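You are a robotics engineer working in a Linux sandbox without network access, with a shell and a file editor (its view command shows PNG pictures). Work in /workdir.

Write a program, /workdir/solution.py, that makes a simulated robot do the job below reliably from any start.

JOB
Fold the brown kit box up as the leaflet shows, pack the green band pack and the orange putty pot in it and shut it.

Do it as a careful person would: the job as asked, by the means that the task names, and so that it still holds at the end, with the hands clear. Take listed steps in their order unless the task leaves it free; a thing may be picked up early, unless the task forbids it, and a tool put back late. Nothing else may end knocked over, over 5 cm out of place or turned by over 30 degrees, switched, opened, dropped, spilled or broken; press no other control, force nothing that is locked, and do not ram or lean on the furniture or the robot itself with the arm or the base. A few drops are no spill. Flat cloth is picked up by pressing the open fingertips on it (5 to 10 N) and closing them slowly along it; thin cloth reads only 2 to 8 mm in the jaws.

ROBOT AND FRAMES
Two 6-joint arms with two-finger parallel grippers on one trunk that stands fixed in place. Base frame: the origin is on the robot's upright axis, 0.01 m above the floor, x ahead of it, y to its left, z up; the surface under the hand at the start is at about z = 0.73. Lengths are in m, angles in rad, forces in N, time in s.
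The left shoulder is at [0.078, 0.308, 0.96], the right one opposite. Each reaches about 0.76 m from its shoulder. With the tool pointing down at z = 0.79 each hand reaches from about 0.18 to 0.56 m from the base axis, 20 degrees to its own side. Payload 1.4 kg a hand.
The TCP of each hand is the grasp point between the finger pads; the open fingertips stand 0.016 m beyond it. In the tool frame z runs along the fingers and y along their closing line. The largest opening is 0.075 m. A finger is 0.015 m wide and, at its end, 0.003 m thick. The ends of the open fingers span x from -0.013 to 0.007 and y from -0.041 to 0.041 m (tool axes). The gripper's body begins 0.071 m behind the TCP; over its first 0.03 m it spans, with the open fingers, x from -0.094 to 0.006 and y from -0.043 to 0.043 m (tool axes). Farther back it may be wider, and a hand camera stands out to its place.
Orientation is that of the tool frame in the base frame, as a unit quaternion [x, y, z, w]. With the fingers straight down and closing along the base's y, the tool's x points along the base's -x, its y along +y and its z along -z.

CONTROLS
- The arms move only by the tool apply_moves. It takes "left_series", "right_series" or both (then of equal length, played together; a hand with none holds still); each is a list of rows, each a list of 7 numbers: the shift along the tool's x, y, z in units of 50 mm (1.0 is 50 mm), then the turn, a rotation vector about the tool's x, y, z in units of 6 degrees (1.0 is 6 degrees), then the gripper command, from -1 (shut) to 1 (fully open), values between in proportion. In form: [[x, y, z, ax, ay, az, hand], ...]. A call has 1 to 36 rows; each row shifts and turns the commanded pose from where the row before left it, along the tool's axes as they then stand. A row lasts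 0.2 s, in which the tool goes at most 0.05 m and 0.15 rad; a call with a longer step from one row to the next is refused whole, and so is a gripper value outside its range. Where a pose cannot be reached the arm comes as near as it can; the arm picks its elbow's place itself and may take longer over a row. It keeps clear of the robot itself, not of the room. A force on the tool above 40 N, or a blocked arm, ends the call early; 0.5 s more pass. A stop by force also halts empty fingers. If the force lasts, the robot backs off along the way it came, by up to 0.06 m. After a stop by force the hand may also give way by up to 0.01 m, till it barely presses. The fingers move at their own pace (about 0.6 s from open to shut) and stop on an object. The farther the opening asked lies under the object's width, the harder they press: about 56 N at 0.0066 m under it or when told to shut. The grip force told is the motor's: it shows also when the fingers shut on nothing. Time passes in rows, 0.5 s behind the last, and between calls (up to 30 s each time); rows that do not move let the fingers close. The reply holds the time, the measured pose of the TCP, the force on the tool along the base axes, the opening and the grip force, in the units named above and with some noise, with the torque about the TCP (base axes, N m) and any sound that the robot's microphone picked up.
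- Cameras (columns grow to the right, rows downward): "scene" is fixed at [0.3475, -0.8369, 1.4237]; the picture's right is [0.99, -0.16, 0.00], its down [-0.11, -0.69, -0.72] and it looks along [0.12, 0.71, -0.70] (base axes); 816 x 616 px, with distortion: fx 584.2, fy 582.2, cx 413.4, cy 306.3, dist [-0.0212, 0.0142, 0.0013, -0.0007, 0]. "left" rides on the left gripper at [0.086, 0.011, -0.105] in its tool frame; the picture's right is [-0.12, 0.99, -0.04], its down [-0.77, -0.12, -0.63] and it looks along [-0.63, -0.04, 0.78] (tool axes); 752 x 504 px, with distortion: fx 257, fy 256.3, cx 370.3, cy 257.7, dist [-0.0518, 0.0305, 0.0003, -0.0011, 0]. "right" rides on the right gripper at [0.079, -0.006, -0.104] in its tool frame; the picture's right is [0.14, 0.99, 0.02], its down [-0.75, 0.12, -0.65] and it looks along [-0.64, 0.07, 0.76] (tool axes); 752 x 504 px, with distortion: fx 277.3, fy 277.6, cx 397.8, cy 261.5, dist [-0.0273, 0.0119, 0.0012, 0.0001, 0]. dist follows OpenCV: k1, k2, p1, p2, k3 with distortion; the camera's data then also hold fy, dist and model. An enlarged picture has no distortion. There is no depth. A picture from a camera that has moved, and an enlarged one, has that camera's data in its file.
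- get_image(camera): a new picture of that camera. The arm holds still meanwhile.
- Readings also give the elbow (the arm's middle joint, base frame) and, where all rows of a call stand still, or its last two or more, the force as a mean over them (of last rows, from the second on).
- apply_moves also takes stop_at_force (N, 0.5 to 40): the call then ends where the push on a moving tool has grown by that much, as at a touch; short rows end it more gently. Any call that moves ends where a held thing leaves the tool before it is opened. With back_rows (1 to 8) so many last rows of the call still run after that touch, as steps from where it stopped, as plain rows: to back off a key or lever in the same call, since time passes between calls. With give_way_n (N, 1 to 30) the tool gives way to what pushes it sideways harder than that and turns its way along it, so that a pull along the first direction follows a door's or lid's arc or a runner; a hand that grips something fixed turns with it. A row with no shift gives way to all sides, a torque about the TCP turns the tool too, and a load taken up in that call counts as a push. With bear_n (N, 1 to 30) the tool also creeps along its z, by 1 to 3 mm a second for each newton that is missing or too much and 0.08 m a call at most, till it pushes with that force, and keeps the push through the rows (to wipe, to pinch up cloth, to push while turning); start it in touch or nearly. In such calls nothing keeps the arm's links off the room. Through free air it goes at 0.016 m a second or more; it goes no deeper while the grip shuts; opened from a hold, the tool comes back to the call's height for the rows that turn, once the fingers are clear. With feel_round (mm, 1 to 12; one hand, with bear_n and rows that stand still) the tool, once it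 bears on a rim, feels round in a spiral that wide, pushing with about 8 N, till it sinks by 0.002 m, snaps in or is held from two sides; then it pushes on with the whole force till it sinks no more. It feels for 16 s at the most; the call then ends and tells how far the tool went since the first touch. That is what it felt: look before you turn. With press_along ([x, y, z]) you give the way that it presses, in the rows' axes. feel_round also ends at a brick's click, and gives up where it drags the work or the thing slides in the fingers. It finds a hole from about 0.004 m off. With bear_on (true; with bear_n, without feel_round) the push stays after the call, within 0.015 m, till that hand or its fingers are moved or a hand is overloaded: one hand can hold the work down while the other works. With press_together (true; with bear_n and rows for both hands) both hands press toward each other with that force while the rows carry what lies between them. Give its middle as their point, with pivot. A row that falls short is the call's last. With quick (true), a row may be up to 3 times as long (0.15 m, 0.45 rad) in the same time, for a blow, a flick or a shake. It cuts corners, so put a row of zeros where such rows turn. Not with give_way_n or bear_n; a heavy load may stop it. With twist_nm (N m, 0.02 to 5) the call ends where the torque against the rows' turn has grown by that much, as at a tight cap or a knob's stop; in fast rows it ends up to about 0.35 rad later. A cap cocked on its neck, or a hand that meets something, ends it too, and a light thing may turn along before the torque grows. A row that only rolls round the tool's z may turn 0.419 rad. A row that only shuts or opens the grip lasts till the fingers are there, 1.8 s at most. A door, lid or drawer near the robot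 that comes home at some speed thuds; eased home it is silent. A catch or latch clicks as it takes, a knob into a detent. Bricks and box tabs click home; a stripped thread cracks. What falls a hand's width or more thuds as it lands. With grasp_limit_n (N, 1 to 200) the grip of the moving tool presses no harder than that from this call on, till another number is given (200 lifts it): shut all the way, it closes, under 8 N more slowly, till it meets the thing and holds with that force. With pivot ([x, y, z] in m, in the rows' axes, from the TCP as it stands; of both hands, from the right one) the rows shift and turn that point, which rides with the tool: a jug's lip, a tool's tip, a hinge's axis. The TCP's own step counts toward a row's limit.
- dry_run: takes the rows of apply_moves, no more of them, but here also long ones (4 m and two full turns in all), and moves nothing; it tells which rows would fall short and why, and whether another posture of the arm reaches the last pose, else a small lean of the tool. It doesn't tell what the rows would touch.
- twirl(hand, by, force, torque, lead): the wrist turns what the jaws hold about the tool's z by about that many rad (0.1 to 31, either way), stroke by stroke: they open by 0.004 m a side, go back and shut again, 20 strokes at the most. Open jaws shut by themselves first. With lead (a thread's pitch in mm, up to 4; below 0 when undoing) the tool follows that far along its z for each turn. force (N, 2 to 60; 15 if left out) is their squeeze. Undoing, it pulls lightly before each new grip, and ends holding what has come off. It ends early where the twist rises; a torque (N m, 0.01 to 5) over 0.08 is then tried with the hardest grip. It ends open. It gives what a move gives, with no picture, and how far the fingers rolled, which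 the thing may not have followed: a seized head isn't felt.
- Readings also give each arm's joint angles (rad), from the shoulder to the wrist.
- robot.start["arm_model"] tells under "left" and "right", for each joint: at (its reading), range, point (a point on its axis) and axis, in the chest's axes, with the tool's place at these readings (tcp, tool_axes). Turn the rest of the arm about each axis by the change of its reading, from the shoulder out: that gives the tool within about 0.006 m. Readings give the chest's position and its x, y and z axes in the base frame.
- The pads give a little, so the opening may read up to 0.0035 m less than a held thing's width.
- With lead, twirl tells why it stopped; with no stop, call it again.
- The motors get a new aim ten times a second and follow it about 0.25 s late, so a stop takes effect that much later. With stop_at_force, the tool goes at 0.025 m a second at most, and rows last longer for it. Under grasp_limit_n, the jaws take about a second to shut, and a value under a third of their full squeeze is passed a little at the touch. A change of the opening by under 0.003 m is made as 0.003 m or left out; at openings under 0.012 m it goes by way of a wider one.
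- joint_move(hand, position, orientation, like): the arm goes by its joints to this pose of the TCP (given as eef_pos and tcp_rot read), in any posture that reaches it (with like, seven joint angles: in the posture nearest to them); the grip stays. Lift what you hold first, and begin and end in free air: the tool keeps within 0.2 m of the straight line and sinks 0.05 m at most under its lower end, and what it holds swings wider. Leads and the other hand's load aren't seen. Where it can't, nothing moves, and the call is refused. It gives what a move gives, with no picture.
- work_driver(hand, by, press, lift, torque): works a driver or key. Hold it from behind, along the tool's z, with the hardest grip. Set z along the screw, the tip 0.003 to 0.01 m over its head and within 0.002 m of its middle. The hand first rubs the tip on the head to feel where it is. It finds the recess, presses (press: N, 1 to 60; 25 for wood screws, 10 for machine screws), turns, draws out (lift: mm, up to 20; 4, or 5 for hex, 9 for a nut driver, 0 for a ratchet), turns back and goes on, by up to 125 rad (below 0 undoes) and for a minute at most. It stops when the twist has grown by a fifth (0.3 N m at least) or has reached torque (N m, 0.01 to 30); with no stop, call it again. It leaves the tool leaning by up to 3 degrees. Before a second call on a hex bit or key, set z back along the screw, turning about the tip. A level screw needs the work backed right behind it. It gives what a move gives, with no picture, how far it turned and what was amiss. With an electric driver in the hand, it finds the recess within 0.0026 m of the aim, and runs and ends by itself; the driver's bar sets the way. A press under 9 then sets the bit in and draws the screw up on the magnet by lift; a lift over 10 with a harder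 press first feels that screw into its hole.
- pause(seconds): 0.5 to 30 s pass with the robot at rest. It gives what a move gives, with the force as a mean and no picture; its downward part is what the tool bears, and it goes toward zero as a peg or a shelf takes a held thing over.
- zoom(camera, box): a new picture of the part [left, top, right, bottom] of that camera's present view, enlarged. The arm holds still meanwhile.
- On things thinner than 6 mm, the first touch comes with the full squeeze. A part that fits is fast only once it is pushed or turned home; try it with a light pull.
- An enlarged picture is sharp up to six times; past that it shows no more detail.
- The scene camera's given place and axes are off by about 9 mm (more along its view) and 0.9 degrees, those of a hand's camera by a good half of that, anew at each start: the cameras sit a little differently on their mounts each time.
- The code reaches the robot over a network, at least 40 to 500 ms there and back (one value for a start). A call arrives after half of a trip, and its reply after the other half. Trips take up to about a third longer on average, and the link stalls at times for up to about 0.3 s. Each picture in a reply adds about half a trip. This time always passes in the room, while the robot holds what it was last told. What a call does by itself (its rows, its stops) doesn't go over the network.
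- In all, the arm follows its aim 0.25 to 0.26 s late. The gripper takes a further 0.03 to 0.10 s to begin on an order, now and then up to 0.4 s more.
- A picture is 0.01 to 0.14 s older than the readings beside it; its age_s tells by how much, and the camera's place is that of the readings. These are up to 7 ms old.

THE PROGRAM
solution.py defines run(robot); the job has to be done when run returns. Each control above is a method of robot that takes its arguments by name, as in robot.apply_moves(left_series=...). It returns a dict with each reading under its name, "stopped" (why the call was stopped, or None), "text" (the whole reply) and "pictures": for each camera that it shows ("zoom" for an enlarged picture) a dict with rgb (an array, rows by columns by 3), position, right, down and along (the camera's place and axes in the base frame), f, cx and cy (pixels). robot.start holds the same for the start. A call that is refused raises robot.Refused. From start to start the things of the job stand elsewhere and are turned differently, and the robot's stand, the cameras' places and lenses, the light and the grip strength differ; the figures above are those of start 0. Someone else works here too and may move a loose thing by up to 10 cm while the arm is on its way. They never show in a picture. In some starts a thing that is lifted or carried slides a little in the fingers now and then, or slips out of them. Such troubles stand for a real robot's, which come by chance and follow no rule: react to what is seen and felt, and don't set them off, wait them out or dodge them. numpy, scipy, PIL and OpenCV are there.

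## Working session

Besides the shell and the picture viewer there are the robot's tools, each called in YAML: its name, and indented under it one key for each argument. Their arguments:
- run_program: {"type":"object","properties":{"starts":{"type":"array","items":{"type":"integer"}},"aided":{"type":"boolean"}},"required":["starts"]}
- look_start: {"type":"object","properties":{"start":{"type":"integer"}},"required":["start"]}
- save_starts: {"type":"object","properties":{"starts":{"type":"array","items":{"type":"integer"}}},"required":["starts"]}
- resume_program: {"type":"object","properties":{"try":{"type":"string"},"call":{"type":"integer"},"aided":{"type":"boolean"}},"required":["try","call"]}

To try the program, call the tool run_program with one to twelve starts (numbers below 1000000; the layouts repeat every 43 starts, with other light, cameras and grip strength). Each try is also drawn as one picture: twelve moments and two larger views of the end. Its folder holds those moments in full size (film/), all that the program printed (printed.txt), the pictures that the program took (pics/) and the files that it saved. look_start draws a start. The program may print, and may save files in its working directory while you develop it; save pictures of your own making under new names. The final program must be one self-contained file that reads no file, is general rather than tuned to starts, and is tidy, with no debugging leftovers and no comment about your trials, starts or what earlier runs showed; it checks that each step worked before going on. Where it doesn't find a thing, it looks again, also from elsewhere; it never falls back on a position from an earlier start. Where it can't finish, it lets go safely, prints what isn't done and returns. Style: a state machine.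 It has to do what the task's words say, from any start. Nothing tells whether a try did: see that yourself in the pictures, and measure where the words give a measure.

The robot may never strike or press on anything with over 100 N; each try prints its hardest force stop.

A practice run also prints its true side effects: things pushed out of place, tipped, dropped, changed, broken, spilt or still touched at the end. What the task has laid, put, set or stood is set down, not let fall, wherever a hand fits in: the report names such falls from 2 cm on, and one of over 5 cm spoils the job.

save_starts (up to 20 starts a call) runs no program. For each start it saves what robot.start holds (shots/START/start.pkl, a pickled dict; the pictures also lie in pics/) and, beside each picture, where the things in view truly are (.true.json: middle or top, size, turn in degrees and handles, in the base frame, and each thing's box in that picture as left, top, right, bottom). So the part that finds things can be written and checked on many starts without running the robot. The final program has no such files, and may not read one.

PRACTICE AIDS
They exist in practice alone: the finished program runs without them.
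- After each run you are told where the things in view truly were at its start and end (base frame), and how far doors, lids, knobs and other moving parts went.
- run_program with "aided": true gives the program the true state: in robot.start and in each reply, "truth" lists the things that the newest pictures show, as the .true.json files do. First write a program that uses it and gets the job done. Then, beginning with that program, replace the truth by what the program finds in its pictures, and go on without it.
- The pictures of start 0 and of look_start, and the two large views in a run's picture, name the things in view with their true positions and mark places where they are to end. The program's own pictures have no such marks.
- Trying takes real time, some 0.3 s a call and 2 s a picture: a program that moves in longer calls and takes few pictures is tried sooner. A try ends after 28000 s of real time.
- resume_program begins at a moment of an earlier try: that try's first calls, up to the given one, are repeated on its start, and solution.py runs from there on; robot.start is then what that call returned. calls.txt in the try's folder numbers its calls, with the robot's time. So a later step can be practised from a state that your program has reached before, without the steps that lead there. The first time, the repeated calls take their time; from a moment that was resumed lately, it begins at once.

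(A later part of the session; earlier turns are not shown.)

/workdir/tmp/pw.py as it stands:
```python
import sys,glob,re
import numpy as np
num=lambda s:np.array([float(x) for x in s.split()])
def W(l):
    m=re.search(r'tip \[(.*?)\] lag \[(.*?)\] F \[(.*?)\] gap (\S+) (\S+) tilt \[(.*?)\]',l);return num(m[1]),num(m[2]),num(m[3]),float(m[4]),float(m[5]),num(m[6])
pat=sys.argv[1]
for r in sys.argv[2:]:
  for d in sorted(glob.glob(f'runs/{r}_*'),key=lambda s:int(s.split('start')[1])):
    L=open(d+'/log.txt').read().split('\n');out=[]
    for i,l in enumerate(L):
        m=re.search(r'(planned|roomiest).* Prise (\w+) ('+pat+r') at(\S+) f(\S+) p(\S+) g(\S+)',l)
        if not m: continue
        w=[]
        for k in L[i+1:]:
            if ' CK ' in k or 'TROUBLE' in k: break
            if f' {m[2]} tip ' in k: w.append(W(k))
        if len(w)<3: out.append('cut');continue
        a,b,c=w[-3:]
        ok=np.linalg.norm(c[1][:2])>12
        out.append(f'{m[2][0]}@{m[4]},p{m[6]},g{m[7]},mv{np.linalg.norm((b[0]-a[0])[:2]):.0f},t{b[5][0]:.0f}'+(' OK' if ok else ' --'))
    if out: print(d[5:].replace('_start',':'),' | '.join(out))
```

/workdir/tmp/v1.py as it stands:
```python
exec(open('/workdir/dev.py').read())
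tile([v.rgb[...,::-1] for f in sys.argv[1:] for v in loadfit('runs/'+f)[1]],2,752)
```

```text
truly, at the start (base frame, m): brown kit box middle [0.279, -0.178, 0.749], turned 166.0 degrees; green band pack middle [0.519, -0.016, 0.767], turned 83.0 degrees; brown kit box inside top [0.279, -0.18, 0.751], turned 166.0 degrees; orange putty pot middle [0.52, -0.129, 0.77], turned -70.0 degrees; blue plug middle [0.22, 0.37, 0.765], turned 82.0 degrees; brown kit box left back ear middle [0.368, -0.31, 0.749], turned to 0.0 degrees (shut 90.0, open 0.0); red plug middle [0.216, 0.339, 0.765], turned -95.0 degrees; brown kit box left side middle [0.394, -0.206, 0.749], turned to 0.0 degrees (shut 90.0, open 0.0); black plug middle [0.213, 0.309, 0.765], turned 83.0 degrees; brown kit box back wall middle [0.253, -0.283, 0.749], turned to -0.0 degrees (shut 90.0, open 0.0); yellow plug middle [0.209, 0.278, 0.765], turned 82.0 degrees; blue lead middle [0.447, 0.344, 0.761]; red lead middle [0.443, 0.313, 0.761]; green plug middle [0.206, 0.247, 0.765], turned 83.0 degrees; brown kit box left lid wing middle [0.333, -0.412, 0.749], turned to 0.0 degrees (shut 90.0, open 0.0); black lead middle [0.44, 0.282, 0.761]
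truly, at the end (base frame, m): brown kit box middle [0.36, -0.121, 0.749], turned 177.0 degrees; blue plug middle [0.22, 0.37, 0.765], turned -94.0 degrees; red plug middle [0.216, 0.339, 0.765], turned -96.0 degrees; black plug middle [0.213, 0.309, 0.765], turned -95.0 degrees; blue shorts middle [0.245, -0.656, 0.781], its own corners (two of the hem, then the upper outer ends) [[0.195, -0.642, 0.749], [0.188, -0.761, 0.749], [0.294, -0.786, 0.753], [0.337, -0.641, 0.751]], the middle of its top edge [0.254, -0.736, 0.749], 19% lying open; yellow plug middle [0.209, 0.278, 0.765], turned -95.0 degrees; blue lead middle [0.447, 0.344, 0.761]; red lead middle [0.443, 0.313, 0.761]; green plug middle [0.206, 0.247, 0.765], turned 83.0 degrees; black lead middle [0.44, 0.282, 0.761]; yellow lead middle [0.437, 0.252, 0.761]; brown kit box right back ear middle [0.295, -0.196, 0.775], turned to 90.3 degrees (shut 90.0, open 0.0); brown kit box back wall middle [0.356, -0.203, 0.776], turned to 88.2 degrees (shut 90.0, open 0.0); green lead middle [0.433, 0.221, 0.761]; suction unit middle [0.294, 0.148, 0.806], turned 173.0 degrees; electrotherapy board middle [0.433, 0.223, 0.753], turned 173.0 degrees
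truly, parts that move: brown kit box left back ear turns from 90 (shut) to 0 (open) degrees: 0 at the start, -17.6 to 163.7 on the way, 94.1 at the end; brown kit box left side turns from 90 (shut) to 0 (open) degrees: 0 at the start, 0 to 142.6 on the way, 89.8 at the end; brown kit box back wall turns from 90 (shut) to 0 (open) degrees: -0 at the start, -3.5 to 90.7 on the way, 88.2 at the end; brown kit box left lid wing turns from 90 (shut) to 0 (open) degrees: 0 at the start, 0 to 156.5 on the way, 90.7 at the end; brown kit box lid turns from 90 (shut) to 0 (open) degrees: 0 at the start, -0.1 to 94.2 on the way, 94.2 at the end; brown kit box left front ear turns from 90 (shut) to 0 (open) degrees: -0 at the start, -17.7 to 136.5 on the way, 89.6 at the end; brown kit box front wall turns from 90 (shut) to 0 (open) degrees: -0 at the start, -0 to 91.8 on the way, 89.7 at the end; brown kit box right side turns from 90 (shut) to 0 (open) degrees: 0 at the start, 0 to 148.2 on the way, 90.8 at the end

start 139: the program ran to its end; ended at 1863 s after 826 calls; force stops 0; side effects: none; picture: runs/097_start139/film.png
truly, at the start (base frame, m): brown kit box middle [0.431, -0.194, 0.741], turned 175.0 degrees; green band pack middle [0.686, -0.003, 0.759], turned -87.0 degrees; brown kit box inside top [0.431, -0.195, 0.743], turned 175.0 degrees; orange putty pot middle [0.675, -0.12, 0.762], turned -61.0 degrees; blue plug middle [0.317, 0.375, 0.757], turned 91.0 degrees; red plug middle [0.318, 0.344, 0.757], turned -87.0 degrees; black plug middle [0.319, 0.313, 0.757], turned 91.0 degrees; yellow plug middle [0.32, 0.282, 0.757], turned 91.0 degrees; green plug middle [0.321, 0.252, 0.757], turned 92.0 degrees; brown kit box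 right back ear middle [0.303, -0.29, 0.741], turned to 0.0 degrees (shut 90.0, open 0.0); brown kit box back wall middle [0.421, -0.301, 0.741], turned to -0.0 degrees (shut 90.0, open 0.0); brown kit box right side middle [0.313, -0.182, 0.741], turned to 0.0 degrees (shut 90.0, open 0.0); brown kit box right lid wing middle [0.304, -0.397, 0.741], turned to 0.0 degrees (shut 90.0, open 0.0); brown kit box lid middle [0.411, -0.404, 0.741], turned to 0.0 degrees (shut 90.0, open 0.0); suction unit middle [0.422, 0.167, 0.798], turned -178.0 degrees; blue lead middle [0.545, 0.383, 0.753]
truly, at the end (base frame, m): brown kit box middle [0.402, -0.121, 0.741], turned -178.0 degrees; blue plug middle [0.317, 0.375, 0.757], turned 91.0 degrees; red plug middle [0.318, 0.344, 0.757], turned -87.0 degrees; blue shorts middle [0.492, -0.636, 0.773], its own corners (two of the hem, then the upper outer ends) [[0.441, -0.629, 0.741], [0.451, -0.748, 0.741], [0.56, -0.758, 0.745], [0.581, -0.608, 0.743]], the middle of its top edge [0.513, -0.714, 0.741], 19% lying open; blue lead middle [0.545, 0.383, 0.753]; brown kit box back wall middle [0.405, -0.203, 0.768], turned to 87.8 degrees (shut 90.0, open 0.0); red lead middle [0.547, 0.352, 0.753]; suction unit middle [0.422, 0.167, 0.798], turned -178.0 degrees; brown kit box left back ear middle [0.467, -0.197, 0.768], turned to 89.5 degrees (shut 90.0, open 0.0); brown kit box right lid wing middle [0.316, -0.129, 0.771], turned to 92.3 degrees (shut 90.0, open 0.0); brown kit box right side middle [0.311, -0.124, 0.768], turned to 91.0 degrees (shut 90.0, open 0.0); brown kit box lid middle [0.402, -0.128, 0.791], turned to 94.7 degrees (shut 90.0, open 0.0); electrotherapy board middle [0.549, 0.261, 0.745], turned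 -178.0 degrees
truly, parts that move: brown kit box right back ear turns from 90 (shut) to 0 (open) degrees: 0 at the start, -14.8 to 158.3 on the way, 89.5 at the end; brown kit box back wall turns from 90 (shut) to 0 (open) degrees: -0 at the start, -2.3 to 90.6 on the way, 87.8 at the end; brown kit box right side turns from 90 (shut) to 0 (open) degrees: 0 at the start, 0 to 141.8 on the way, 91 at the end; brown kit box right lid wing turns from 90 (shut) to 0 (open) degrees: 0 at the start, 0 to 156.6 on the way, 92.3 at the end; brown kit box lid turns from 90 (shut) to 0 (open) degrees: 0 at the start, -0.8 to 94.7 on the way, 94.7 at the end; brown kit box left back ear turns from 90 (shut) to 0 (open) degrees: 0 at the start, -19.7 to 163.1 on the way, 89.5 at the end; brown kit box right front ear turns from 90 (shut) to 0 (open) degrees: -0 at the start, -14.8 to 134.2 on the way, 89.6 at the end; brown kit box left side turns from 90 (shut) to 0 (open) degrees: 0 at the start, 0 to 143.3 on the way, 89.7 at the end

start 144: the program ran to its end; ended at 1646 s after 802 calls; force stops 0; side effects: none; picture: runs/097_start144/film.png
truly, at the start (base frame, m): brown kit box middle [0.433, -0.085, 0.749], turned -160.0 degrees; green band pack middle [0.64, 0.066, 0.767], turned 105.0 degrees; brown kit box inside top [0.434, -0.086, 0.751], turned -160.0 degrees; orange putty pot middle [0.646, -0.069, 0.77], turned 53.0 degrees; blue plug middle [0.298, 0.429, 0.765], turned 91.0 degrees; red plug middle [0.299, 0.398, 0.765], turned -87.0 degrees; black plug middle [0.3, 0.367, 0.765], turned 91.0 degrees; yellow plug middle [0.301, 0.336, 0.765], turned 91.0 degrees; green plug middle [0.302, 0.305, 0.765], turned 92.0 degrees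; brown kit box right side middle [0.322, -0.124, 0.749], turned to 0.0 degrees (shut 90.0, open 0.0); brown kit box right back ear middle [0.358, -0.225, 0.749], turned to 0.0 degrees (shut 90.0, open 0.0); suction unit middle [0.403, 0.22, 0.806], turned -178.0 degrees; brown kit box right front ear middle [0.286, -0.023, 0.749], turned to -0.0 degrees (shut 90.0, open 0.0); blue lead middle [0.526, 0.436, 0.761]; red lead middle [0.528, 0.405, 0.761]; black lead middle [0.529, 0.373, 0.761]
truly, at the end (base frame, m): brown kit box middle [0.384, -0.055, 0.749], turned 176.0 degrees; blue plug middle [0.298, 0.429, 0.765], turned 91.0 degrees; red plug middle [0.299, 0.398, 0.765], turned -87.0 degrees; blue shorts middle [0.473, -0.583, 0.781], its own corners (two of the hem, then the upper outer ends) [[0.421, -0.576, 0.749], [0.432, -0.695, 0.749], [0.54, -0.705, 0.753], [0.561, -0.555, 0.751]], the middle of its top edge [0.493, -0.661, 0.749], 19% lying open; suction unit middle [0.403, 0.22, 0.806], turned -178.0 degrees; blue lead middle [0.526, 0.436, 0.761]; red lead middle [0.528, 0.405, 0.761]; electrotherapy board middle [0.531, 0.314, 0.753], turned -178.0 degrees; brown kit box back wall middle [0.377, -0.137, 0.776], turned to 87.8 degrees (shut 90.0, open 0.0); brown kit box left back ear middle [0.44, -0.138, 0.776], turned to 89.6 degrees (shut 90.0, open 0.0)
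truly, parts that move: brown kit box right side turns from 90 (shut) to 0 (open) degrees: 0 at the start, 0 to 146.8 on the way, 89.7 at the end; brown kit box right back ear turns from 90 (shut) to 0 (open) degrees: 0 at the start, -27.9 to 162.2 on the way, 89.5 at the end; brown kit box right front ear turns from 90 (shut) to 0 (open) degrees: -0 at the start, -27.9 to 138.9 on the way, 89.6 at the end; brown kit box back wall turns from 90 (shut) to 0 (open) degrees: -0 at the start, -1.5 to 90.5 on the way, 87.8 at the end; brown kit box right lid wing turns from 90 (shut) to 0 (open) degrees: 0 at the start, 0 to 161.5 on the way, 93.6 at the end; brown kit box front wall turns from 90 (shut) to 0 (open) degrees: -0 at the start, -0 to 92.2 on the way, 89.6 at the end; brown kit box left side turns from 90 (shut) to 0 (open) degrees: 0 at the start, 0 to 144.6 on the way, 89.7 at the end; brown kit box wall top turns from 90 (shut) to 0 (open) degrees: -0 at the start, -0.2 to 79.9 on the way, 77 at the end

start 146: the program ran to its end; ended at 2076 s after 847 calls; force stops 0; side effects: none; picture: runs/097_start146/film.png
truly, at the start (base frame, m): brown kit box middle [0.291, -0.082, 0.743], turned 160.0 degrees; green band pack middle [0.578, 0.037, 0.761], turned -101.0 degrees; brown kit box inside top [0.291, -0.084, 0.745], turned 160.0 degrees; orange putty pot middle [0.548, -0.053, 0.764], turned 44.0 degrees; suction unit middle [0.326, 0.251, 0.8], turned 176.0 degrees; brown kit box inner wall middle [0.347, 0.076, 0.743], turned to -0.0 degrees (shut 90.0, open 0.0); brown kit box wall top middle [0.337, 0.048, 0.743], turned to -0.0 degrees (shut 90.0, open 0.0); brown kit box front wall middle [0.327, 0.02, 0.743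], turned to -0.0 degrees (shut 90.0, open 0.0); brown kit box right front ear middle [0.216, 0.059, 0.743], turned to -0.0 degrees (shut 90.0, open 0.0); brown kit box back wall middle [0.255, -0.184, 0.743], turned to -0.0 degrees (shut 90.0, open 0.0); brown kit box left back ear middle [0.366, -0.223, 0.743], turned to 0.0 degrees (shut 90.0, open 0.0); brown kit box left side middle [0.403, -0.122, 0.743], turned to -0.0 degrees (shut 90.0, open 0.0); brown kit box left front ear middle [0.438, -0.02, 0.743], turned to -0.0 degrees (shut 90.0, open 0.0); brown kit box lid middle [0.221, -0.281, 0.743], turned to -0.0 degrees (shut 90.0, open 0.0); brown kit box right side middle [0.18, -0.043, 0.743], turned to -0.0 degrees (shut 90.0, open 0.0); brown kit box left lid wing middle [0.321, -0.32, 0.743], turned to 0.0 degrees (shut 90.0, open 0.0)
truly, at the end (base frame, m): brown kit box middle [0.386, -0.021, 0.743], turned -179.0 degrees; blue plug middle [0.241, 0.469, 0.759], turned 85.0 degrees; red plug middle [0.239, 0.438, 0.759], turned -93.0 degrees; black plug middle [0.237, 0.407, 0.759], turned 85.0 degrees; blue shorts middle [0.319, -0.555, 0.775], its own corners (two of the hem, then the upper outer ends) [[0.269, -0.543, 0.743], [0.268, -0.663, 0.743], [0.375, -0.683, 0.747], [0.41, -0.535, 0.745]], the middle of its top edge [0.332, -0.635, 0.743], 19% lying open; suction unit middle [0.326, 0.251, 0.8], turned 176.0 degrees; blue lead middle [0.469, 0.455, 0.755]; electrotherapy board middle [0.461, 0.332, 0.747], turned 176.0 degrees
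truly, parts that move: brown kit box inner wall turns from 90 (shut) to 0 (open) degrees: -0 at the start, -0 to 109.5 on the way, 88.4 at the end; brown kit box wall top turns from 90 (shut) to 0 (open) degrees: -0 at the start, -0 to 97.4 on the way, 90.8 at the end; brown kit box front wall turns from 90 (shut) to 0 (open) degrees: -0 at the start, -0 to 92.9 on the way, 89.5 at the end; brown kit box right front ear turns from 90 (shut) to 0 (open) degrees: -0 at the start, -21.4 to 132.8 on the way, 89.6 at the end; brown kit box back wall turns from 90 (shut) to 0 (open) degrees: -0 at the start, -1.9 to 90.6 on the way, 87 at the end; brown kit box left back ear turns from 90 (shut) to 0 (open) degrees: 0 at the start, -10.2 to 159.3 on the way, 90.5 at the end; brown kit box left side turns from 90 (shut) to 0 (open) degrees: -0 at the start, -0 to 139.5 on the way, 89.5 at the end; brown kit box left front ear turns from 90 (shut) to 0 (open) degrees: -0 at the start, -10.3 to 146.9 on the way, 89.6 at the end
Not done: shutting the lid, and all that follows it (the lid does not stay shut).

start 147: the program ran to its end; ended at 1697 s after 756 calls; force stops 0; side effects: none; picture: runs/097_start147/film.png
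truly, at the start (base frame, m): brown kit box middle [0.348, -0.077, 0.742], turned 175.0 degrees; green band pack middle [0.558, 0.099, 0.759], turned -78.0 degrees; brown kit box inside top [0.348, -0.078, 0.743], turned 175.0 degrees; orange putty pot middle [0.54, -0.03, 0.762], turned 172.0 degrees; blue plug middle [0.227, 0.447, 0.757], turned 88.0 degrees; red plug middle [0.226, 0.416, 0.757], turned -90.0 degrees; black plug middle [0.225, 0.385, 0.757], turned 88.0 degrees; yellow plug middle [0.224, 0.354, 0.757], turned 88.0 degrees; brown kit box back wall middle [0.338, -0.185, 0.742], turned to -0.0 degrees (shut 90.0, open 0.0); brown kit box right side middle [0.23, -0.066, 0.742], turned to 0.0 degrees (shut 90.0, open 0.0); brown kit box right back ear middle [0.22, -0.173, 0.742], turned to 0.0 degrees (shut 90.0, open 0.0); green plug middle [0.223, 0.323, 0.757], turned 88.0 degrees; brown kit box front wall middle [0.358, 0.031, 0.742], turned to -0.0 degrees (shut 90.0, open 0.0); brown kit box left side middle [0.466, -0.088, 0.742], turned to 0.0 degrees (shut 90.0, open 0.0); brown kit box right front ear middle [0.241, 0.041, 0.742], turned to -0.0 degrees (shut 90.0, open 0.0); brown kit box left back ear middle [0.455, -0.195, 0.742], turned to 0.0 degrees (shut 90.0, open 0.0)
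truly, at the end (base frame, m): brown kit box middle [0.391, -0.064, 0.742], turned -175.0 degrees; brown kit box inside top [0.391, -0.065, 0.743], turned -175.0 degrees; blue plug middle [0.227, 0.447, 0.757], turned 88.0 degrees; red plug middle [0.226, 0.416, 0.757], turned -90.0 degrees; blue shorts middle [0.344, -0.573, 0.773], its own corners (two of the hem, then the upper outer ends) [[0.293, -0.563, 0.742], [0.297, -0.682, 0.742], [0.405, -0.698, 0.745], [0.434, -0.549, 0.743]], the middle of its top edge [0.36, -0.652, 0.742], 19% lying open; black plug middle [0.225, 0.385, 0.757], turned 88.0 degrees; yellow plug middle [0.224, 0.354, 0.757], turned 88.0 degrees; blue lead middle [0.455, 0.442, 0.753]; red lead middle [0.455, 0.41, 0.753]; suction unit middle [0.32, 0.233, 0.799], turned 179.0 degrees; black lead middle [0.454, 0.379, 0.753]; electrotherapy board middle [0.452, 0.319, 0.745], turned 179.0 degrees; brown kit box back wall middle [0.397, -0.145, 0.768], turned to 88.8 degrees (shut 90.0, open 0.0)
truly, parts that move: brown kit box back wall turns from 90 (shut) to 0 (open) degrees: -0 at the start, -1.3 to 90.6 on the way, 88.8 at the end; brown kit box right side turns from 90 (shut) to 0 (open) degrees: 0 at the start, 0 to 145 on the way, 90 at the end; brown kit box right back ear turns from 90 (shut) to 0 (open) degrees: 0 at the start, -24.1 to 160.5 on the way, 90 at the end; brown kit box front wall turns from 90 (shut) to 0 (open) degrees: -0 at the start, -0 to 93.3 on the way, 89.6 at the end; brown kit box left side turns from 90 (shut) to 0 (open) degrees: 0 at the start, 0 to 143.5 on the way, 89.6 at the end; brown kit box right front ear turns from 90 (shut) to 0 (open) degrees: -0 at the start, -24.1 to 129 on the way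, 89.6 at the end; brown kit box left back ear turns from 90 (shut) to 0 (open) degrees: 0 at the start, -20.2 to 163.8 on the way, 89.5 at the end; brown kit box lid turns from 90 (shut) to 0 (open) degrees: 0 at the start, -0.1 to 93.6 on the way, 93.6 at the end

start 148: the program ran to its end; ended at 1492 s after 714 calls; force stops 0; side effects: none; picture: runs/097_start148/film.png
truly, at the start (base frame, m): brown kit box middle [0.326, -0.054, 0.748], turned -175.0 degrees; green band pack middle [0.555, 0.123, 0.766], turned -98.0 degrees; brown kit box inside top [0.326, -0.055, 0.75], turned -175.0 degrees; orange putty pot middle [0.537, 0.02, 0.769], turned 139.0 degrees; red plug middle [0.175, 0.447, 0.764], turned -84.0 degrees; black plug middle [0.177, 0.417, 0.764], turned 94.0 degrees; blue plug middle [0.172, 0.478, 0.764], turned 94.0 degrees; yellow plug middle [0.18, 0.386, 0.764], turned 94.0 degrees; brown kit box left lid wing middle [0.45, -0.259, 0.748], turned to 0.0 degrees (shut 90.0, open 0.0); brown kit box lid middle [0.343, -0.264, 0.748], turned to 0.0 degrees (shut 90.0, open 0.0); brown kit box lid flap middle [0.35, -0.362, 0.748], turned to 0.0 degrees (shut 90.0, open 0.0); green plug middle [0.183, 0.355, 0.764], turned 95.0 degrees; suction unit middle [0.289, 0.276, 0.805], turned -175.0 degrees; red lead middle [0.402, 0.467, 0.76]; black lead middle [0.406, 0.436, 0.76]; blue lead middle [0.399, 0.499, 0.76]
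truly, at the end (base frame, m): brown kit box middle [0.394, 0.002, 0.748], turned -177.0 degrees; blue plug middle [0.172, 0.478, 0.764], turned 94.0 degrees; red plug middle [0.175, 0.447, 0.764], turned -84.0 degrees; black plug middle [0.177, 0.417, 0.764], turned 94.0 degrees; blue lead middle [0.399, 0.499, 0.76]; red lead middle [0.402, 0.467, 0.76]; blue shorts middle [0.403, -0.522, 0.78], its own corners (two of the hem, then the upper outer ends) [[0.351, -0.518, 0.748], [0.368, -0.636, 0.748], [0.477, -0.64, 0.752], [0.49, -0.489, 0.75]], the middle of its top edge [0.428, -0.599, 0.748], 19% lying open; black lead middle [0.406, 0.436, 0.76]; yellow lead middle [0.408, 0.406, 0.76]; suction unit middle [0.289, 0.276, 0.805], turned -175.0 degrees; green lead middle [0.41, 0.375, 0.76]; electrotherapy board middle [0.41, 0.377, 0.752], turned -175.0 degrees; muscle stimulator middle [0.548, 0.298, 0.805], turned -175.0 degrees; blue plug middle [0.628, 0.518, 0.764], turned -83.0 degrees; red plug middle [0.63, 0.487, 0.764], turned -85.0 degrees; black plug middle [0.633, 0.456, 0.764], turned -81.0 degrees
truly, parts that move: brown kit box left lid wing turns from 90 (shut) to 0 (open) degrees: 0 at the start, 0 to 158.9 on the way, 94.3 at the end; brown kit box lid turns from 90 (shut) to 0 (open) degrees: 0 at the start, 0 to 94.7 on the way, 94.7 at the end; brown kit box lid flap turns from 90 (shut) to 0 (open) degrees: 0 at the start, 0 to 118.3 on the way, 85.1 at the end; brown kit box back wall turns from 90 (shut) to 0 (open) degrees: -0 at the start, -1.5 to 90.6 on the way, 87.8 at the end; brown kit box left back ear turns from 90 (shut) to 0 (open) degrees: 0 at the start, -21 to 155.3 on the way, 90.5 at the end; brown kit box right lid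 wing turns from 90 (shut) to 0 (open) degrees: 0 at the start, 0 to 159.3 on the way, 92.8 at the end; brown kit box right side turns from 90 (shut) to 0 (open) degrees: 0 at the start, 0 to 143.1 on the way, 90.3 at the end; brown kit box front wall turns from 90 (shut) to 0 (open) degrees: -0 at the start, -0 to 93.4 on the way, 89.5 at the end
```

```bash
cd /workdir && ./S 097 | cut -c1-420; for p in 'near wing' 'far wing'; do python3 tmp/pw.py "$p" 097; done | cut -c1-150
```

```text
86 sides@21 uncover@82 sides@111 ears@185 front@326 back_ears@445 wings@452 back@612 pack@669 shut@717 check@751 None@761 
93 sides@21 uncover@80 sides@114 uncover@114 sides@144 ears@223 front@359 back_ears@503 wings@510 back@671 pack@741 shut@798 check@832 None@842 
131 sides@21 ears@146 front@279 back_ears@397 wings@404 back@564 pack@621 shut@701 check@737 None@747 
132 sides@19 ears@143 front@261 back_ears@379 wings@385 back@555 pack@617 shut@679 check@715 None@725 
133 sides@21 ears@158 [#245 left arm finds no free way] front@292 back_ears@410 wings@417 back@606 pack@668 shut@754 check@793 None@803 
134 sides@19 ears@130 front@238 back_ears@370 wings@377 back@583 pack@641 shut@698 check@734 None@743 
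137 sides@21 bring_out@21 sides@32 bring_out@32 sides@44 ears@201 front@354 back_ears@495 wings@502 back@683 pack@747 shut@791 check@833 None@843 
139 sides@20 ears@185 front@308 back_ears@430 wings@437 back@609 pack@669 shut@768 check@804 None@814 
144 sides@19 ears@162 front@271 back_ears@389 wings@396 back@588 pack@644 [#703 box does not look as expected] shut@745 check@785 None@794 
146 sides@20 ears@177 front@283 back_ears@400 wings@406 back@637 pack@700 shut@755 check@796 shut@804 [#804 hands have no room for next step] [#811 hands have no room for next step] [#818 hands have no room for next step] [#825 hands have no room for next step] [#832 hands have no room for next step] Not done: shutting the lid, and all that follows it (the lid does not stay shut).
147 sides@20 ears@134 front@252 back_ears@366 wings@372 back@556 pack@617 shut@696 check@738 None@748 
148 sides@20 ears@135 front@256 back_ears@373 wings@379 back@558 pack@619 shut@657 check@698 None@706 
097:86 r@-9,p-21,g75,mv16,t-6 OK
097:93 r@-10,p-20,g75,mv13,t-6 OK
097:131 l@3,p27,g59,mv16,t-7 OK
097:132 r@-19,p-27,g75,mv19,t-8 OK
097:133 r@-21,p-10,g75,mv14,t-7 -- | r@-9,p-17,g75,mv15,t-7 OK
097:134 r@-16,p-24,g75,mv15,t-7 OK
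097:137 r@-17,p-21,g75,mv10,t-6 OK
097:139 r@2,p-20,g75,mv19,t-7 OK
097:144 l@-13,p28,g46,mv14,t-7 -- | r@-17,p-19,g75,mv16,t-7 OK
097:146 r@-32,p-27,g75,mv17,t-6 -- | r@-27,p-23,g75,mv15,t-6 OK
097:147 r@-3,p-19,g75,mv14,t-7 OK
097:148 r@-34,p-29,g75,mv17,t-7 --
097:86 r@20,p14,g75,mv15,t8 OK
097:93 r@-3,p26,g75,mv16,t7 OK
097:131 r@27,p5,g75,mv16,t8 OK
097:132 r@11,p-2,g75,mv18,t8 OK
097:133 r@4,p21,g75,mv15,t8 OK
097:134 r@33,p10,g75,mv18,t8 -- | r@31,p17,g75,mv19,t8 OK
097:137 r@3,p-2,g75,mv19,t8 OK
097:139 r@-2,p15,g75,mv16,t8 OK
097:144 r@16,p9,g75,mv18,t8 OK
097:146 r@-3,p14,g75,mv19,t8 -- | r@4,p16,g75,mv19,t8 OK
097:147 r@17,p11,g75,mv18,t8 OK
097:148 r@-0,p11,g75,mv18,t8 OK
```

```bash
cd /workdir && sed -n '/def raise_back/,/def grips\|def shift/p' src/h_skills.py | head -120; grep -n "^[A-Z_]* = \[$" -A12 src/h_skills.py | head -50
```

```text
    def raise_back(self):
        """Swings the lid up from under its edge, slides down behind it and pushes the back wall upright."""
        belief = self.belief
        now = *_, flap = [belief.angles[name] for name in COVER]
        _, y, z = apply(panel_frame("lid", belief.angles), PANELS["flap"].hinge) / MM
        lean = np.interp(sum(now), (65, 95), (-46, -32))
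        keys = [("floor", y - 32, -max(z - 18, 12), now, lean + 7, 0), ("lid", 140, 17, now, lean, 1.5),
                ("lid", 134, 10, (4, 30, flap), lean - 2, 1), ("lid", 131, 0, (14, 34, flap), -50, 0.6),
                ("lid", 131, 0, (19, 37, flap), -62, 0.4), ("lid", 30, 0, (22, 46, flap), -62, 0.5),
                ("lid", 8, 0, (55, 32, flap), -58, 1), ("back", 44, 0, (72, 28, flap), -50, 1.5),
                ("back", 44, -4, (91, 28, flap), -35, 3), ("back", 50, 0, (55, 25, flap), -55, 0),
                ("floor", -200, -65, (45, 22, flap), -45, 0)]
        poke, clamp = self.choose(self.pokes(keys, "right"), self.families(
            Clamp, ({"back": 91, "lid": 29}, "left"), [SIGNS], [PITCH, (-0.05, 0.05), (0, 30)]))
        self.lift_off()
        self.park("right")
        self.home_in("left", clamp.hover)
        clamp.pose = shifted(belief.box @ clamp.local, self.settle("left", clamp.hover(belief.box)[0]))
        self.move("left", [clamp.pose, SHUT, SHUT], 0.012, grasp_limit_n=8)
        self.hold = clamp
        self.home_in("right", poke.hover)
        self.lower(poke)
        self.expected = {"back": 42, "lid": 22}
        self.follow(poke, 0, 5)
        fine(self,'right',*COVER)
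        self.follow(poke, 5, 8)
        self.call("pause", seconds=4)
        fine(self,'right',*COVER)
        self.follow(poke, 8, 10)
        self.lift_off()
        belief.loosen_box(8 * MM, 3)
        self.look("left", "right")

    def shut_lid(self):
        """One hand brings the lid over, with a finger behind the box; the other stops the box and bends the flap in."""
        belief = self.belief
        now = *_, flap = [belief.angles[name] for name in COVER]
        over, bent, entered, caught, home = (90, 65, flap), (90, 65, 115), (90, 77, 107), (90, 85, 99), (90, 91, 90)
        lean = np.clip(sum(now[:2]) - 118, -62, -36)
        back_keys = [("lid", 70, 25, now, lean, 0), ("lid", 70, 0, now, lean, 0.3),
                     ("lid", 60, 0, (86, max(now[1], 44), flap), -36, 1), ("lid", 56, 0, (90, 61, flap), -35, 1),
                     ("lid", 70, 0, over, -33, 0.8), ("lid", 70, 0, entered, -28, 2.5), ("lid", 70, 0, caught, -24, 4),
                     ("lid", 70, 0, home, -20, 6), ("lid", 70, 60, home, -20, 0)]
        front_keys = [("floor", 100, -44, now, 33, 0), ("floor", 86, -44, over, 35, 0), ("floor", 118, -65, over, 30, 0),
                      ("flap", 28, 15, over, 25, 0), ("flap", 28, 0, over, 25, 0.5), ("flap", 28, 0, bent, 30, 2.5),
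                      ("flap", 23, 0, entered, 30, 2.5), ("flap", 6, 0, caught, 30, 1.5), ("flap", 0, 25, caught, 25, 0),
                      ("flap", -25, 20, caught, 25, 0), ("lid", 135, 22, caught, 25, 0), ("lid", 135, 0, home, 25, 6),
                      ("lid", 135, 40, home, 25, 0)]
        back, = self.choose(self.pokes(back_keys, "right", OPEN))
        front, = self.choose(self.pokes(front_keys, "left"))
        self.park("right")
        self.home_in("left", front.hover)
        self.lower(front)
        self.follow(front, 0, 1)
        self.home_in("right", lambda box: back.hover(box, 0.012))
        aside = [front.clear(belief.box, 2, 0, up) for up in (0, 0.085)]
        try:
            self.follow(back, 0, 4)
            self.where(*HANDS)
            self.move("left", aside, 0.015)
            self.enter_flap(back, front, self.poise_lid(back, front))
            self.follow(back, 6, 7, 0.008)
            fine(self,'left',*COVER)
            self.follow(front, 8, 11, 0.008)
            self.where(*HANDS)
            fine(self,'left',*COVER)
            self.follow(front, 11, 12)
            self.follow(back, 7, 8, 0.01)
        finally:
            belief.loosen_box(8 * MM, 3)
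            for name, angle in zip(COVER, (60, 45, flap)):
                belief.expect(name, angle, 5)
            self.move("left", aside[1:], 0.015)
            self.move("right", [back.clear(belief.box, number, 0, 0.02) for number in (3, 2, 0)], 0.015)

    def poise_lid(self, back, front):
        """Holds the lid at the height at which its flap clears the front wall; gives the shift that this takes."""
        belief, over, trim = self.belief, back.angles(4), 0 * Z
        for _ in range(4):
            for name, angle in over.items():
                belief.expect(name, angle, 2 if name == "back" else 5)
            belief.loosen_box(6 * MM, 2)
            self.home_in("left", lambda box: front.clear(box, 3, 0, 0.035))
            short = sum(over[name] - belief.angles[name] for name in COVER[:2])
            if abs(short) < 2.5:
                return trim
            trim = np.clip(trim - np.radians(short) * 0.06 * Z, -0.02, 0.02)
            self.move("right", [shifted(back.command(belief.box, 4, 0.8)[0], trim)], 0.01)
        raise Trouble("the lid does not come to the right height")

    def enter_flap(self, back, front, trim):
        box = self.belief.box

        def backing(number, push):
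            pose, _ = back.command(box, *back.leg(number, number)[0])
            return pressing("right", shifted(pose, trim), 0.7 * push * box[:3, 1])

        for key in range(3, 8):
            self.move_together([{"left": front.command(box, number, force), "right": backing(np.clip(number - 1, 4, 6), force)}
                                for number, force in front.leg(key, key + 1)], 0.008)
            self.where(*HANDS)
            ang(self,'left')

    def drag(self, stand):
        """Slides the flat blank to another stand under pressing fingertips."""
        belief, goal = self.belief, self.belief.box_at(stand)
        self.lift_off()
        hold, = self.choose(self.holds(((-10, 25), (-50, -20)), 10, (), [belief.box, goal]))
        self.hold_down(hold)
        hand, way = hold.hand, (goal - belief.box)[:3, 3] * [1, 1, 0]
        self.move(hand, [pressing(hand, shifted(hold.pose, share * way), hold.force * (0.4 * unit(way) - Z), hold.tip)
                         for share in np.linspace(0, 1, 4)], 0.008)
        self.where(hand)
        x, y, _ = belief.box[:3, 3] + apply(self.pose(hand) - hold.pose, hold.tip)
        self.lift_off()
        belief.expect_box(x, y, belief.yaw, 10 * MM, 5)
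        self.look(hand, "scene")

    def grips(self, walls, stand):
```

```bash
cd /workdir && awk -F'[# ]' '$2>=735 && $2<=811' runs/097_start146/log.txt | grep -v ' stand ' | cut -c1-190; echo; awk -F'[# ]' '$2>=625 && $2<=750' runs/097_start131/log.txt | grep -v ' stand ' | cut -c1-190
```

```text
#745 t1642.5 right tip [211.2  -0.2  10.5] lag [ 5.6  2.2 12.3] F [-7.8 -3.8  5.5] gap 69.7 0.1 tilt [-14.7 -39. ]
#746 t1645.7 right tip [207.9  -5.   16.4] lag [ 2.1 -2.4  3.6] F [-3.3 -1.4  0.5] gap 45.2 10.7 tilt [-14.3 -38.2]
#747 CK pack t1647
#747 roomiest -0.0 19 Put right -24,13 y44 l34 r2 [10.9  8.   0.4] ['0:-0 p5-near']
#750 in hand 0.88 [-4.8 -0.3 -5.1] [0.2 4.6 0.3]
#750 fit r 0.63 [387.  15.] 3 d [ 6. -4. -1.] 0  rim=81/91 inner=99/88
#753 t1666.2 right tip [-22.1  15.1  12.4] lag [ 1.6 -2.6  4. ] F [-3.4 -3.8  8.1] gap 45.1 9.3 tilt [-21.4 -23.8]
#755 item green 1.0 [362.  28. 745.] 48 [354.  31. 754.] -132.0 0
#755 CK shut t1669
#755 roomiest 18.3 1 Grip right near at0 f1 p-1 g0
#757 fit r 0.65 [388.  15.] 3 d [ 3. -8. -0.] 0  rim=81/91 inner=99/88
#758 t1679.9 right tip [-93.   -4.1  27.5] lag [-1.1 -4.5  1.5] F [2.5 2.4 2. ] gap 2.4 30.4 tilt [ 0.1 -1.4]
#759 t1683.0 left tip [-90.3 465.1 240.9] lag [ 5.   0.2 -1.7] F [3.  1.1 1.7] gap 74.6 0.1 tilt [-9.9 -7.4]
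#759 t1683.0 right tip [-98.3 -66.2  27.1] lag [-0.2 -0.4 -0.7] F [ 2.7  4.5 -1.1] gap 2.4 30.3 tilt [ 0.3 -1.7]
#762 fit rs 0.80 [384. -46.] 2 d [ 1. -2. -1.] 0  rim=81/91 inner=98/88
#762 planned Poke right lid at-0 f-1 p6 s0.1 g75
#762 planned Poke left lid at-0 f-1 p13 s-0.1 g0
#766 fit l 0.77 [384. -45.] 2 d [ 1. -1. -2.] 0  rim=81/91 inner=98/88
#769 lowered 2
#772 fit r 0.76 [386. -46.] 2 d [ 3. -2. -3.] 0  rim=81/91 inner=98/88
#773 t1724.5 left tip [ 1.  89.3 38.8] lag [ 1.6  3.5 -1.1] F [-3.   2.2  1.3] gap 0.0 38.5 tilt [-13.5  31.5]
#773 t1724.5 right tip [ -4.7 -56.6  65.4] lag [-4.5 -5.8  0.4] F [-2.7 -2.3  0.7] gap 75.0 0.0 tilt [ -4.5 -31.2]
#776 fit l 0.82 [387. -39.] 2 d [ 4. -1. -3.] 0  rim=81/91 inner=98/88
#778 fit l 0.78 [387. -39.] 2 d [ 4. -1. -3.] 0  rim=81/91 inner=98/88 flap=78/74
#781 fit l 0.79 [388. -31.] 2 d [ 4. -1. -3.] 1  rim=81/91 inner=98/88
#783 fit l 0.81 [388. -32.] 2 d [ 4. -2. -3.] 1  rim=81/91 inner=98/88
#784 t1738.2 left tip [ -2.   79.3 100.8] lag [-2.   3.3  1.2] F [-3.6  3.3  1.7] gap 0.0 39.0 tilt [-12.   23.9]
#784 t1738.2 right tip [ -2.5 -53.9  65.1] lag [-2.4 -4.1  2. ] F [-0.8 -1.3  3.5] gap 75.0 0.0 tilt [ -4.8 -31.3]
#785 t1740.2 left tip [-0.7 60.4 91.5] lag [-2.5 12.4 -4.7] F [-0.6  3.2  2.2] gap 0.0 39.0 tilt [-12.4  27.7]
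#785 t1740.2 right tip [ -2.1 -52.9  65.7] lag [-2.6 -7.5 -0.1] F [ 2.5 -1.8  1.4] gap 75.0 0.1 tilt [ -5.1 -31.5]
#786 t1742.0 left tip [-0.3 66.6 67.1] lag [-2.4 10.1 -3.8] F [-1.3  2.2  1.3] gap 0.0 38.0 tilt [-12.7  27.9]
#786 t1742.0 right tip [ -1.6 -45.4  57.4] lag [-1.7 -1.   5.3] F [-4.7 -5.   5.8] gap 75.0 0.0 tilt [ -5.  -28.6]
#787 t1744.1 left tip [-0.4 73.1 61.2] lag [-1.6  8.2 -2.9] F [-2.8  3.1  1.4] gap 0.0 38.1 tilt [-12.7  27.5]
#787 t1744.1 right tip [ -1.9 -45.2  52. ] lag [-0.4  4.9 10.8] F [-2.6 -7.1 12.6] gap 75.0 0.0 tilt [ -5.4 -25.6]
#788 t1746.6 left tip [ 1.8 98.2 64.6] lag [ 1.9 -1.8  0.3] F [ 0.7 -0.6 -1.9] gap 0.0 38.3 tilt [-12.6  24.5]
#788 t1746.6 right tip [ -2.  -45.3  52.1] lag [ 0.6  9.1 12.6] F [ 2.9 -4.8 11.4] gap 75.0 0.0 tilt [ -5.2 -25.2]
#790 A back=91 lid=81 flap=97
#791 t1754.0 left tip [-7.1 56.1 64.8] lag [  0.9 -10.9  20.4] F [-3.2 10.6 33.2] gap 0.0 38.8 tilt [-10.2  24.7]
#791 t1754.0 right tip [ -2.3 -45.9  51.5] lag [ 2.3 15.  16.7] F [ 0.2 -8.3 21.1] gap 75.0 0.0 tilt [ -5.7 -22. ]
#792 A back=90 lid=82 flap=96
#796 CK check t1765
#799 roomiest 8.5 12 Peer
#802 roomiest 8.4 12 Peer
#804 fit slr 0.86 [397. -24.] 1 d [11. -3. -4.] 0  rim=81/91 inner=98/88 back=88/87 lid=84/84 flap=78/92
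#804 CK shut t1801
#804 roomiest -17.8 191 Grip right far at55 f-1 p13 g0 ['0:-18 p3-lid', '1:2 p1-lid', '2:-18 p3-lid', '3:1 p1-lid']
#804 TROUBLE the hands have no room for the next step
#806 roomiest 12.7 14 Peer
#809 roomiest 11.1 10 Peer
#811 fit slr 0.81 [398. -27.] 1 d [12. -6. -4.] 0  rim=81/91 inner=98/88 back=86/87 lid=85/84 flap=78/92
#811 roomiest -18.0 196 Grip right far at55 f-1 p14 g0 ['0:-18 p3-lid', '1:1 p1-lid', '2:-18 p3-lid', '3:1 p1-lid']
#811 TROUBLE the hands have no room for the next step

#625 roomiest 13.1 5 Peer
#627 item green 1.0 [617.  22. 753.] 115 [610.  29. 764.] -65.0 0
#627 item orang 0.91 [632. -92. 751.] 0 [621. -87. 767.] -177.0 0
#627 planned Take right orang e20 s[0. 0.] t26 l35 r-2 a-1 g75
#627 planned Put right 41,-2 y-1 l26 r-0 [18.  70.7 16.4]
#629 item orang 0.97 [628. -87. 752.] 0 [621. -87. 767.] -177.0 0
#633 t1172.3 right tip [240.4 -27.3  12. ] lag [-1.3 -1.   3.7] F [-9.7 -3.7  6.9] gap 75.1 0.1 tilt [-24.7 -20.8]
#634 t1174.8 right tip [245.  -24.5  17.2] lag [3.3 1.8 2.8] F [3.9 0.3 5.4] gap 54.8 14.2 tilt [-25.3 -21.2]
#635 CK pack t1176
#635 roomiest 9.5 3 Put right 40,-4 y-6 l27 r-0 [19.8 65.4 15.7]
#637 in hand 0.67 [-4.9  0.4 -2.9] [ 0.  -5.4 -0. ]
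#637 fit r 0.79 [388. -70.] 3 d [ 3. -7. -1.] -1  rim=81/87 inner=99/92
#640 t1188.2 right tip [42.2 -3.8  9.7] lag [-2.7  0.6  2.7] F [-1.6  0.6  6.4] gap 54.8 14.1 tilt [-25.2   3.1]
#642 item orang 1.0 [423. -71. 747.] 0 [416. -63. 761.] 134.0 0
#644 roomiest 11.4 6 Peer
#646 item green 0.7 [609.  24. 754.] 112 [610.  29. 764.] -65.0 0
#646 roomiest 18.0 1 Grip right near at0 f1 p-1 g0
#650 fit r 0.65 [390. -69.] 3 d [ 5. -6. -1.] -1  rim=81/87 inner=99/92
#651 t1233.6 right tip [-92.5   1.6  24.7] lag [-1.   1.2 -1.4] F [-2.4 -0.1  0.7] gap 2.3 33.0 tilt [ 0.2 -0.9]
#652 t1236.4 left tip [-89.2 552.3 238.7] lag [ 1.8  2.1 -0.9] F [3.4 1.4 1.9] gap 75.1 0.1 tilt [-10.4  -8. ]
#652 t1236.4 right tip [-104.4 -101.    25.5] lag [-2.4  0.6 -2.6] F [ 2.1  2.5 -3.7] gap 2.3 33.0 tilt [ 0.6 -0.6]
#655 fit rs 0.82 [ 383. -173.] 3 d [ 3. -5. -1.] 0  rim=81/87 inner=98/92
#655 planned Take right green e0 s[-0. 85.] t-5 l30 r-6 a-0 g71
#655 planned Put right -35,-8 y-83 l20 r-2 [30.4 11.9  5.8]
#655 planned Nudge left v7 t8 l40
#659 item green 1.0 [609.  19. 752.] 115 [610.  29. 764.] -65.0 0
#664 t1263.2 left tip [239.  180.8  26.6] lag [-1.9  1.1  3.9] F [-4.5  3.2  7. ] gap 0.0 34.5 tilt [-33.7  14.5]
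#666 CK pack t1272
#666 roomiest 12.2 5 Peer
#668 item green 0.64 [544.  -8. 754.] 124 [548.  -4. 764.] -55.0 0
#668 roomiest 17.2 1 Grip right far at0 f-1 p1 g0
#672 fit r 0.81 [ 383. -173.] 3 d [ 3. -5. -1.] 0  rim=81/87 inner=98/92
#673 t1295.3 right tip [91.1  1.1 25.4] lag [-0.4  1.4 -0.6] F [2.9 1.1 2. ] gap 2.3 33.0 tilt [ 0.2 -0.9]
#674 t1298.1 left tip [-82.5 656.4 238.2] lag [ 3.3  4.1 -1.8] F [3.  2.5 1.6] gap 75.1 0.0 tilt [-10.   -7.8]
#674 t1298.1 right tip [ 98.6 101.9  26.3] lag [ 0.7  0.5 -1.7] F [-5.3 -4.8  0.1] gap 2.3 32.7 tilt [ 0.  -1.1]
#677 fit rs 0.84 [385. -73.] 4 d [ 3. -3. -1.] 0  rim=81/87 inner=98/92
#677 planned Take left green e180 s[0. 0.] t13 l25 r3 a0 g75
#677 planned Put left -35,7 y-95 l25 r-1 [32.8 13.9  7.3]
#681 item green 1.0 [551. -17. 750.] 124 [548.  -4. 764.] -55.0 0
#687 t1329.9 left tip [171.3  46.3   5.9] lag [1.3 4.2 4.3] F [-9.7  6.8  6.1] gap 74.8 0.0 tilt [-18.2  15.8]
#688 t1332.9 left tip [173.5  45.3   7.7] lag [ 3.7  3.2 -0.6] F [-3.2  3.2  0.4] gap 49.9 9.6 tilt [-19.  16.]
#689 CK pack t1334
#689 roomiest 5.7 4 Put left -34,7 y-94 l27 r-1 [36.7 13.4  6.1]
#691 in hand 0.86 [-1.1  3.2  3.2] [-1.5  0.2 -5. ]
#691 fit l 0.77 [385. -74.] 4 d [ 3. -4. -1.] 0  rim=81/87 inner=98/92
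#694 t1344.2 left tip [-34.7   7.8   6.6] lag [ 0.2  3.7 -0.2] F [-3.4  4.3  3.4] gap 47.6 9.2 tilt [ 2.  25.2]
#696 item green 0.56 [350. -79. 746.] 81 [349. -55. 757.] -95.0 0
#698 roomiest 63.4 4 Peer
#701 item green 1.0 [354. -60. 747.] 83 [349. -55. 757.] -95.0 0
#701 CK shut t1365
#701 roomiest 17.7 1 Grip right near at-0 f1 p-1 g0
#703 fit r 0.62 [386. -74.] 4 d [ 3. -3. -1.] 0  rim=81/87 inner=98/92
#704 t1375.9 right tip [-92.1   0.7  24.2] lag [-0.7  0.8 -1.9] F [-0.6 -0.3  1.6] gap 2.3 33.0 tilt [-0.3 -0.2]
#705 t1377.7 left tip [-79.6 558.  236.8] lag [ 4.1  3.3 -3.1] F [2.3 0.8 0.5] gap 54.5 0.1 tilt [-10.3  -7.1]
#705 t1377.7 right tip [-95.9 -37.2  24.3] lag [-1.4  1.  -3.8] F [ 3.4  3.2 -2.6] gap 2.3 33.2 tilt [-0.2 -0.1]
#708 fit rs 0.79 [ 384. -128.] -5 d [ 4. -4. -1.] 0  rim=81/87 inner=98/92
#708 planned Poke right lid at2 f-1 p12 s-0.2 g75
#708 planned Poke left lid at0 f-1 p0 s0.1 g0
#712 fit l 0.79 [ 384. -129.] -6 d [ 4. -5. -1.] -1  rim=81/87 inner=98/92
#715 lowered 0
#718 fit r 0.86 [ 384. -128.] -5 d [ 4. -4. -0.] 0  rim=81/87 inner=98/92
#719 t1413.2 left tip [ 1.1 90.8 38.8] lag [ 0.7  5.1 -0.8] F [-2.3  2.2  0.9] gap 0.0 40.7 tilt [ 0.1 32.4]
#719 t1413.2 right tip [ -2.2 -51.4  62.3] lag [-3.3 -0.5 -3.2] F [ 0.  -2.5 -1.5] gap 74.8 0.1 tilt [-11.6 -30.3]
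#722 fit l 0.84 [ 385. -121.] -6 d [ 4. -6. -0.] 0  rim=81/87 inner=98/92 flap=73/68
#724 fit l 0.84 [ 386. -120.] -6 d [ 5. -5. -0.] 0  rim=81/87 inner=98/92 flap=74/68
#725 t1420.4 left tip [ -2.2  84.1 102.6] lag [-3.   5.5  0.5] F [-3.6  2.4  1.8] gap 0.0 40.9 tilt [ 0.4 24.2]
#725 t1420.4 right tip [ -2.5 -49.4  63.4] lag [-3.6  0.5 -2.7] F [ 3.6 -0.4 -0.9] gap 75.1 0.1 tilt [-11.5 -30.6]
#726 t1422.4 left tip [-0.6 62.5 89.5] lag [-3.5 14.8 -4.7] F [-0.5  2.8  2.4] gap 0.0 40.6 tilt [ 0.3 28.2]
#726 t1422.4 right tip [ -1.2 -48.8  64.2] lag [-2.3 -2.9 -4.6] F [-0.3 -3.1 -0.3] gap 74.8 0.1 tilt [-11.7 -30.5]
#727 t1424.1 left tip [-0.5 67.4 65. ] lag [-3.4 11.1 -4.2] F [-1.3  3.   1.7] gap 0.0 40.6 tilt [ 0.3 28.7]
#727 t1424.1 right tip [ -0.4 -43.7  55.8] lag [-0.8  1.   0.5] F [-3.6 -3.5  4.1] gap 75.1 0.4 tilt [-11.1 -27.2]
#728 t1425.7 left tip [ 1.2 73.5 56.9] lag [-0.7  8.8 -6.2] F [-6.4  6.  -1.2] gap 0.0 41.1 tilt [ 0.2 28.4]
#728 t1425.7 right tip [ -0.2 -43.4  47.9] lag [0.6 6.8 3.5] F [-3.9 -3.5  6.2] gap 75.1 0.8 tilt [-10.2 -23.6]
#729 t1427.8 left tip [ 1.  98.2 61.2] lag [ 0.9 -1.9 -3.3] F [ 4.7 -3.  -0.9] gap 0.0 40.6 tilt [-0.3 24.9]
#729 t1427.8 right tip [ -0.4 -46.4  45. ] lag [1.1 7.7 2.2] F [ 1.  -1.3  4. ] gap 75.1 0.1 tilt [-10.3 -22.4]
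#731 A back=90 lid=85 flap=94
#732 t1434.4 left tip [-4.  60.2 61.9] lag [-4.2 -4.9 17.3] F [ 0.9  6.3 21.9] gap 0.0 40.9 tilt [ 0.9 24.7]
#732 t1434.4 right tip [ -0.7 -45.4  44.6] lag [ 2.5 14.9  9.1] F [-0.9 -6.6 16.4] gap 74.8 0.0 tilt [ -9.4 -19.7]
#733 A back=89 lid=87 flap=92
#737 CK check t1444
#740 roomiest 10.6 13 Peer
#745 roomiest 7.1 16 Peer
#747 fit slr 0.92 [ 389. -115.] -7 d [ 6. -5. -0.] -1  rim=81/87 inner=98/92 back=88/87 lid=88/88 flap=67/90 nbe=98/90 fbe=97/90
#747 CK None t1480
```

```bash
cd /workdir && ls runs/097_start146/fit8* runs/097_start146/fit7[5-9]* runs/097_start131/fit7*; rm -f tmp/m.png; python3 tmp/v1.py 097_start146/fit804.pkl 097_start131/fit747.pkl
```

```text
runs/097_start131/fit703.pkl
runs/097_start131/fit708.pkl
runs/097_start131/fit712.pkl
runs/097_start131/fit718.pkl
runs/097_start131/fit722.pkl
runs/097_start131/fit724.pkl
runs/097_start131/fit747.pkl
runs/097_start146/fit750.pkl
runs/097_start146/fit757.pkl
runs/097_start146/fit762.pkl
runs/097_start146/fit766.pkl
runs/097_start146/fit772.pkl
runs/097_start146/fit776.pkl
runs/097_start146/fit778.pkl
runs/097_start146/fit781.pkl
runs/097_start146/fit783.pkl
runs/097_start146/fit804.pkl
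runs/097_start146/fit811.pkl
runs/097_start146/fit818.pkl
runs/097_start146/fit825.pkl
runs/097_start146/fit832.pkl
runs/097_start146/fit839.pkl
```

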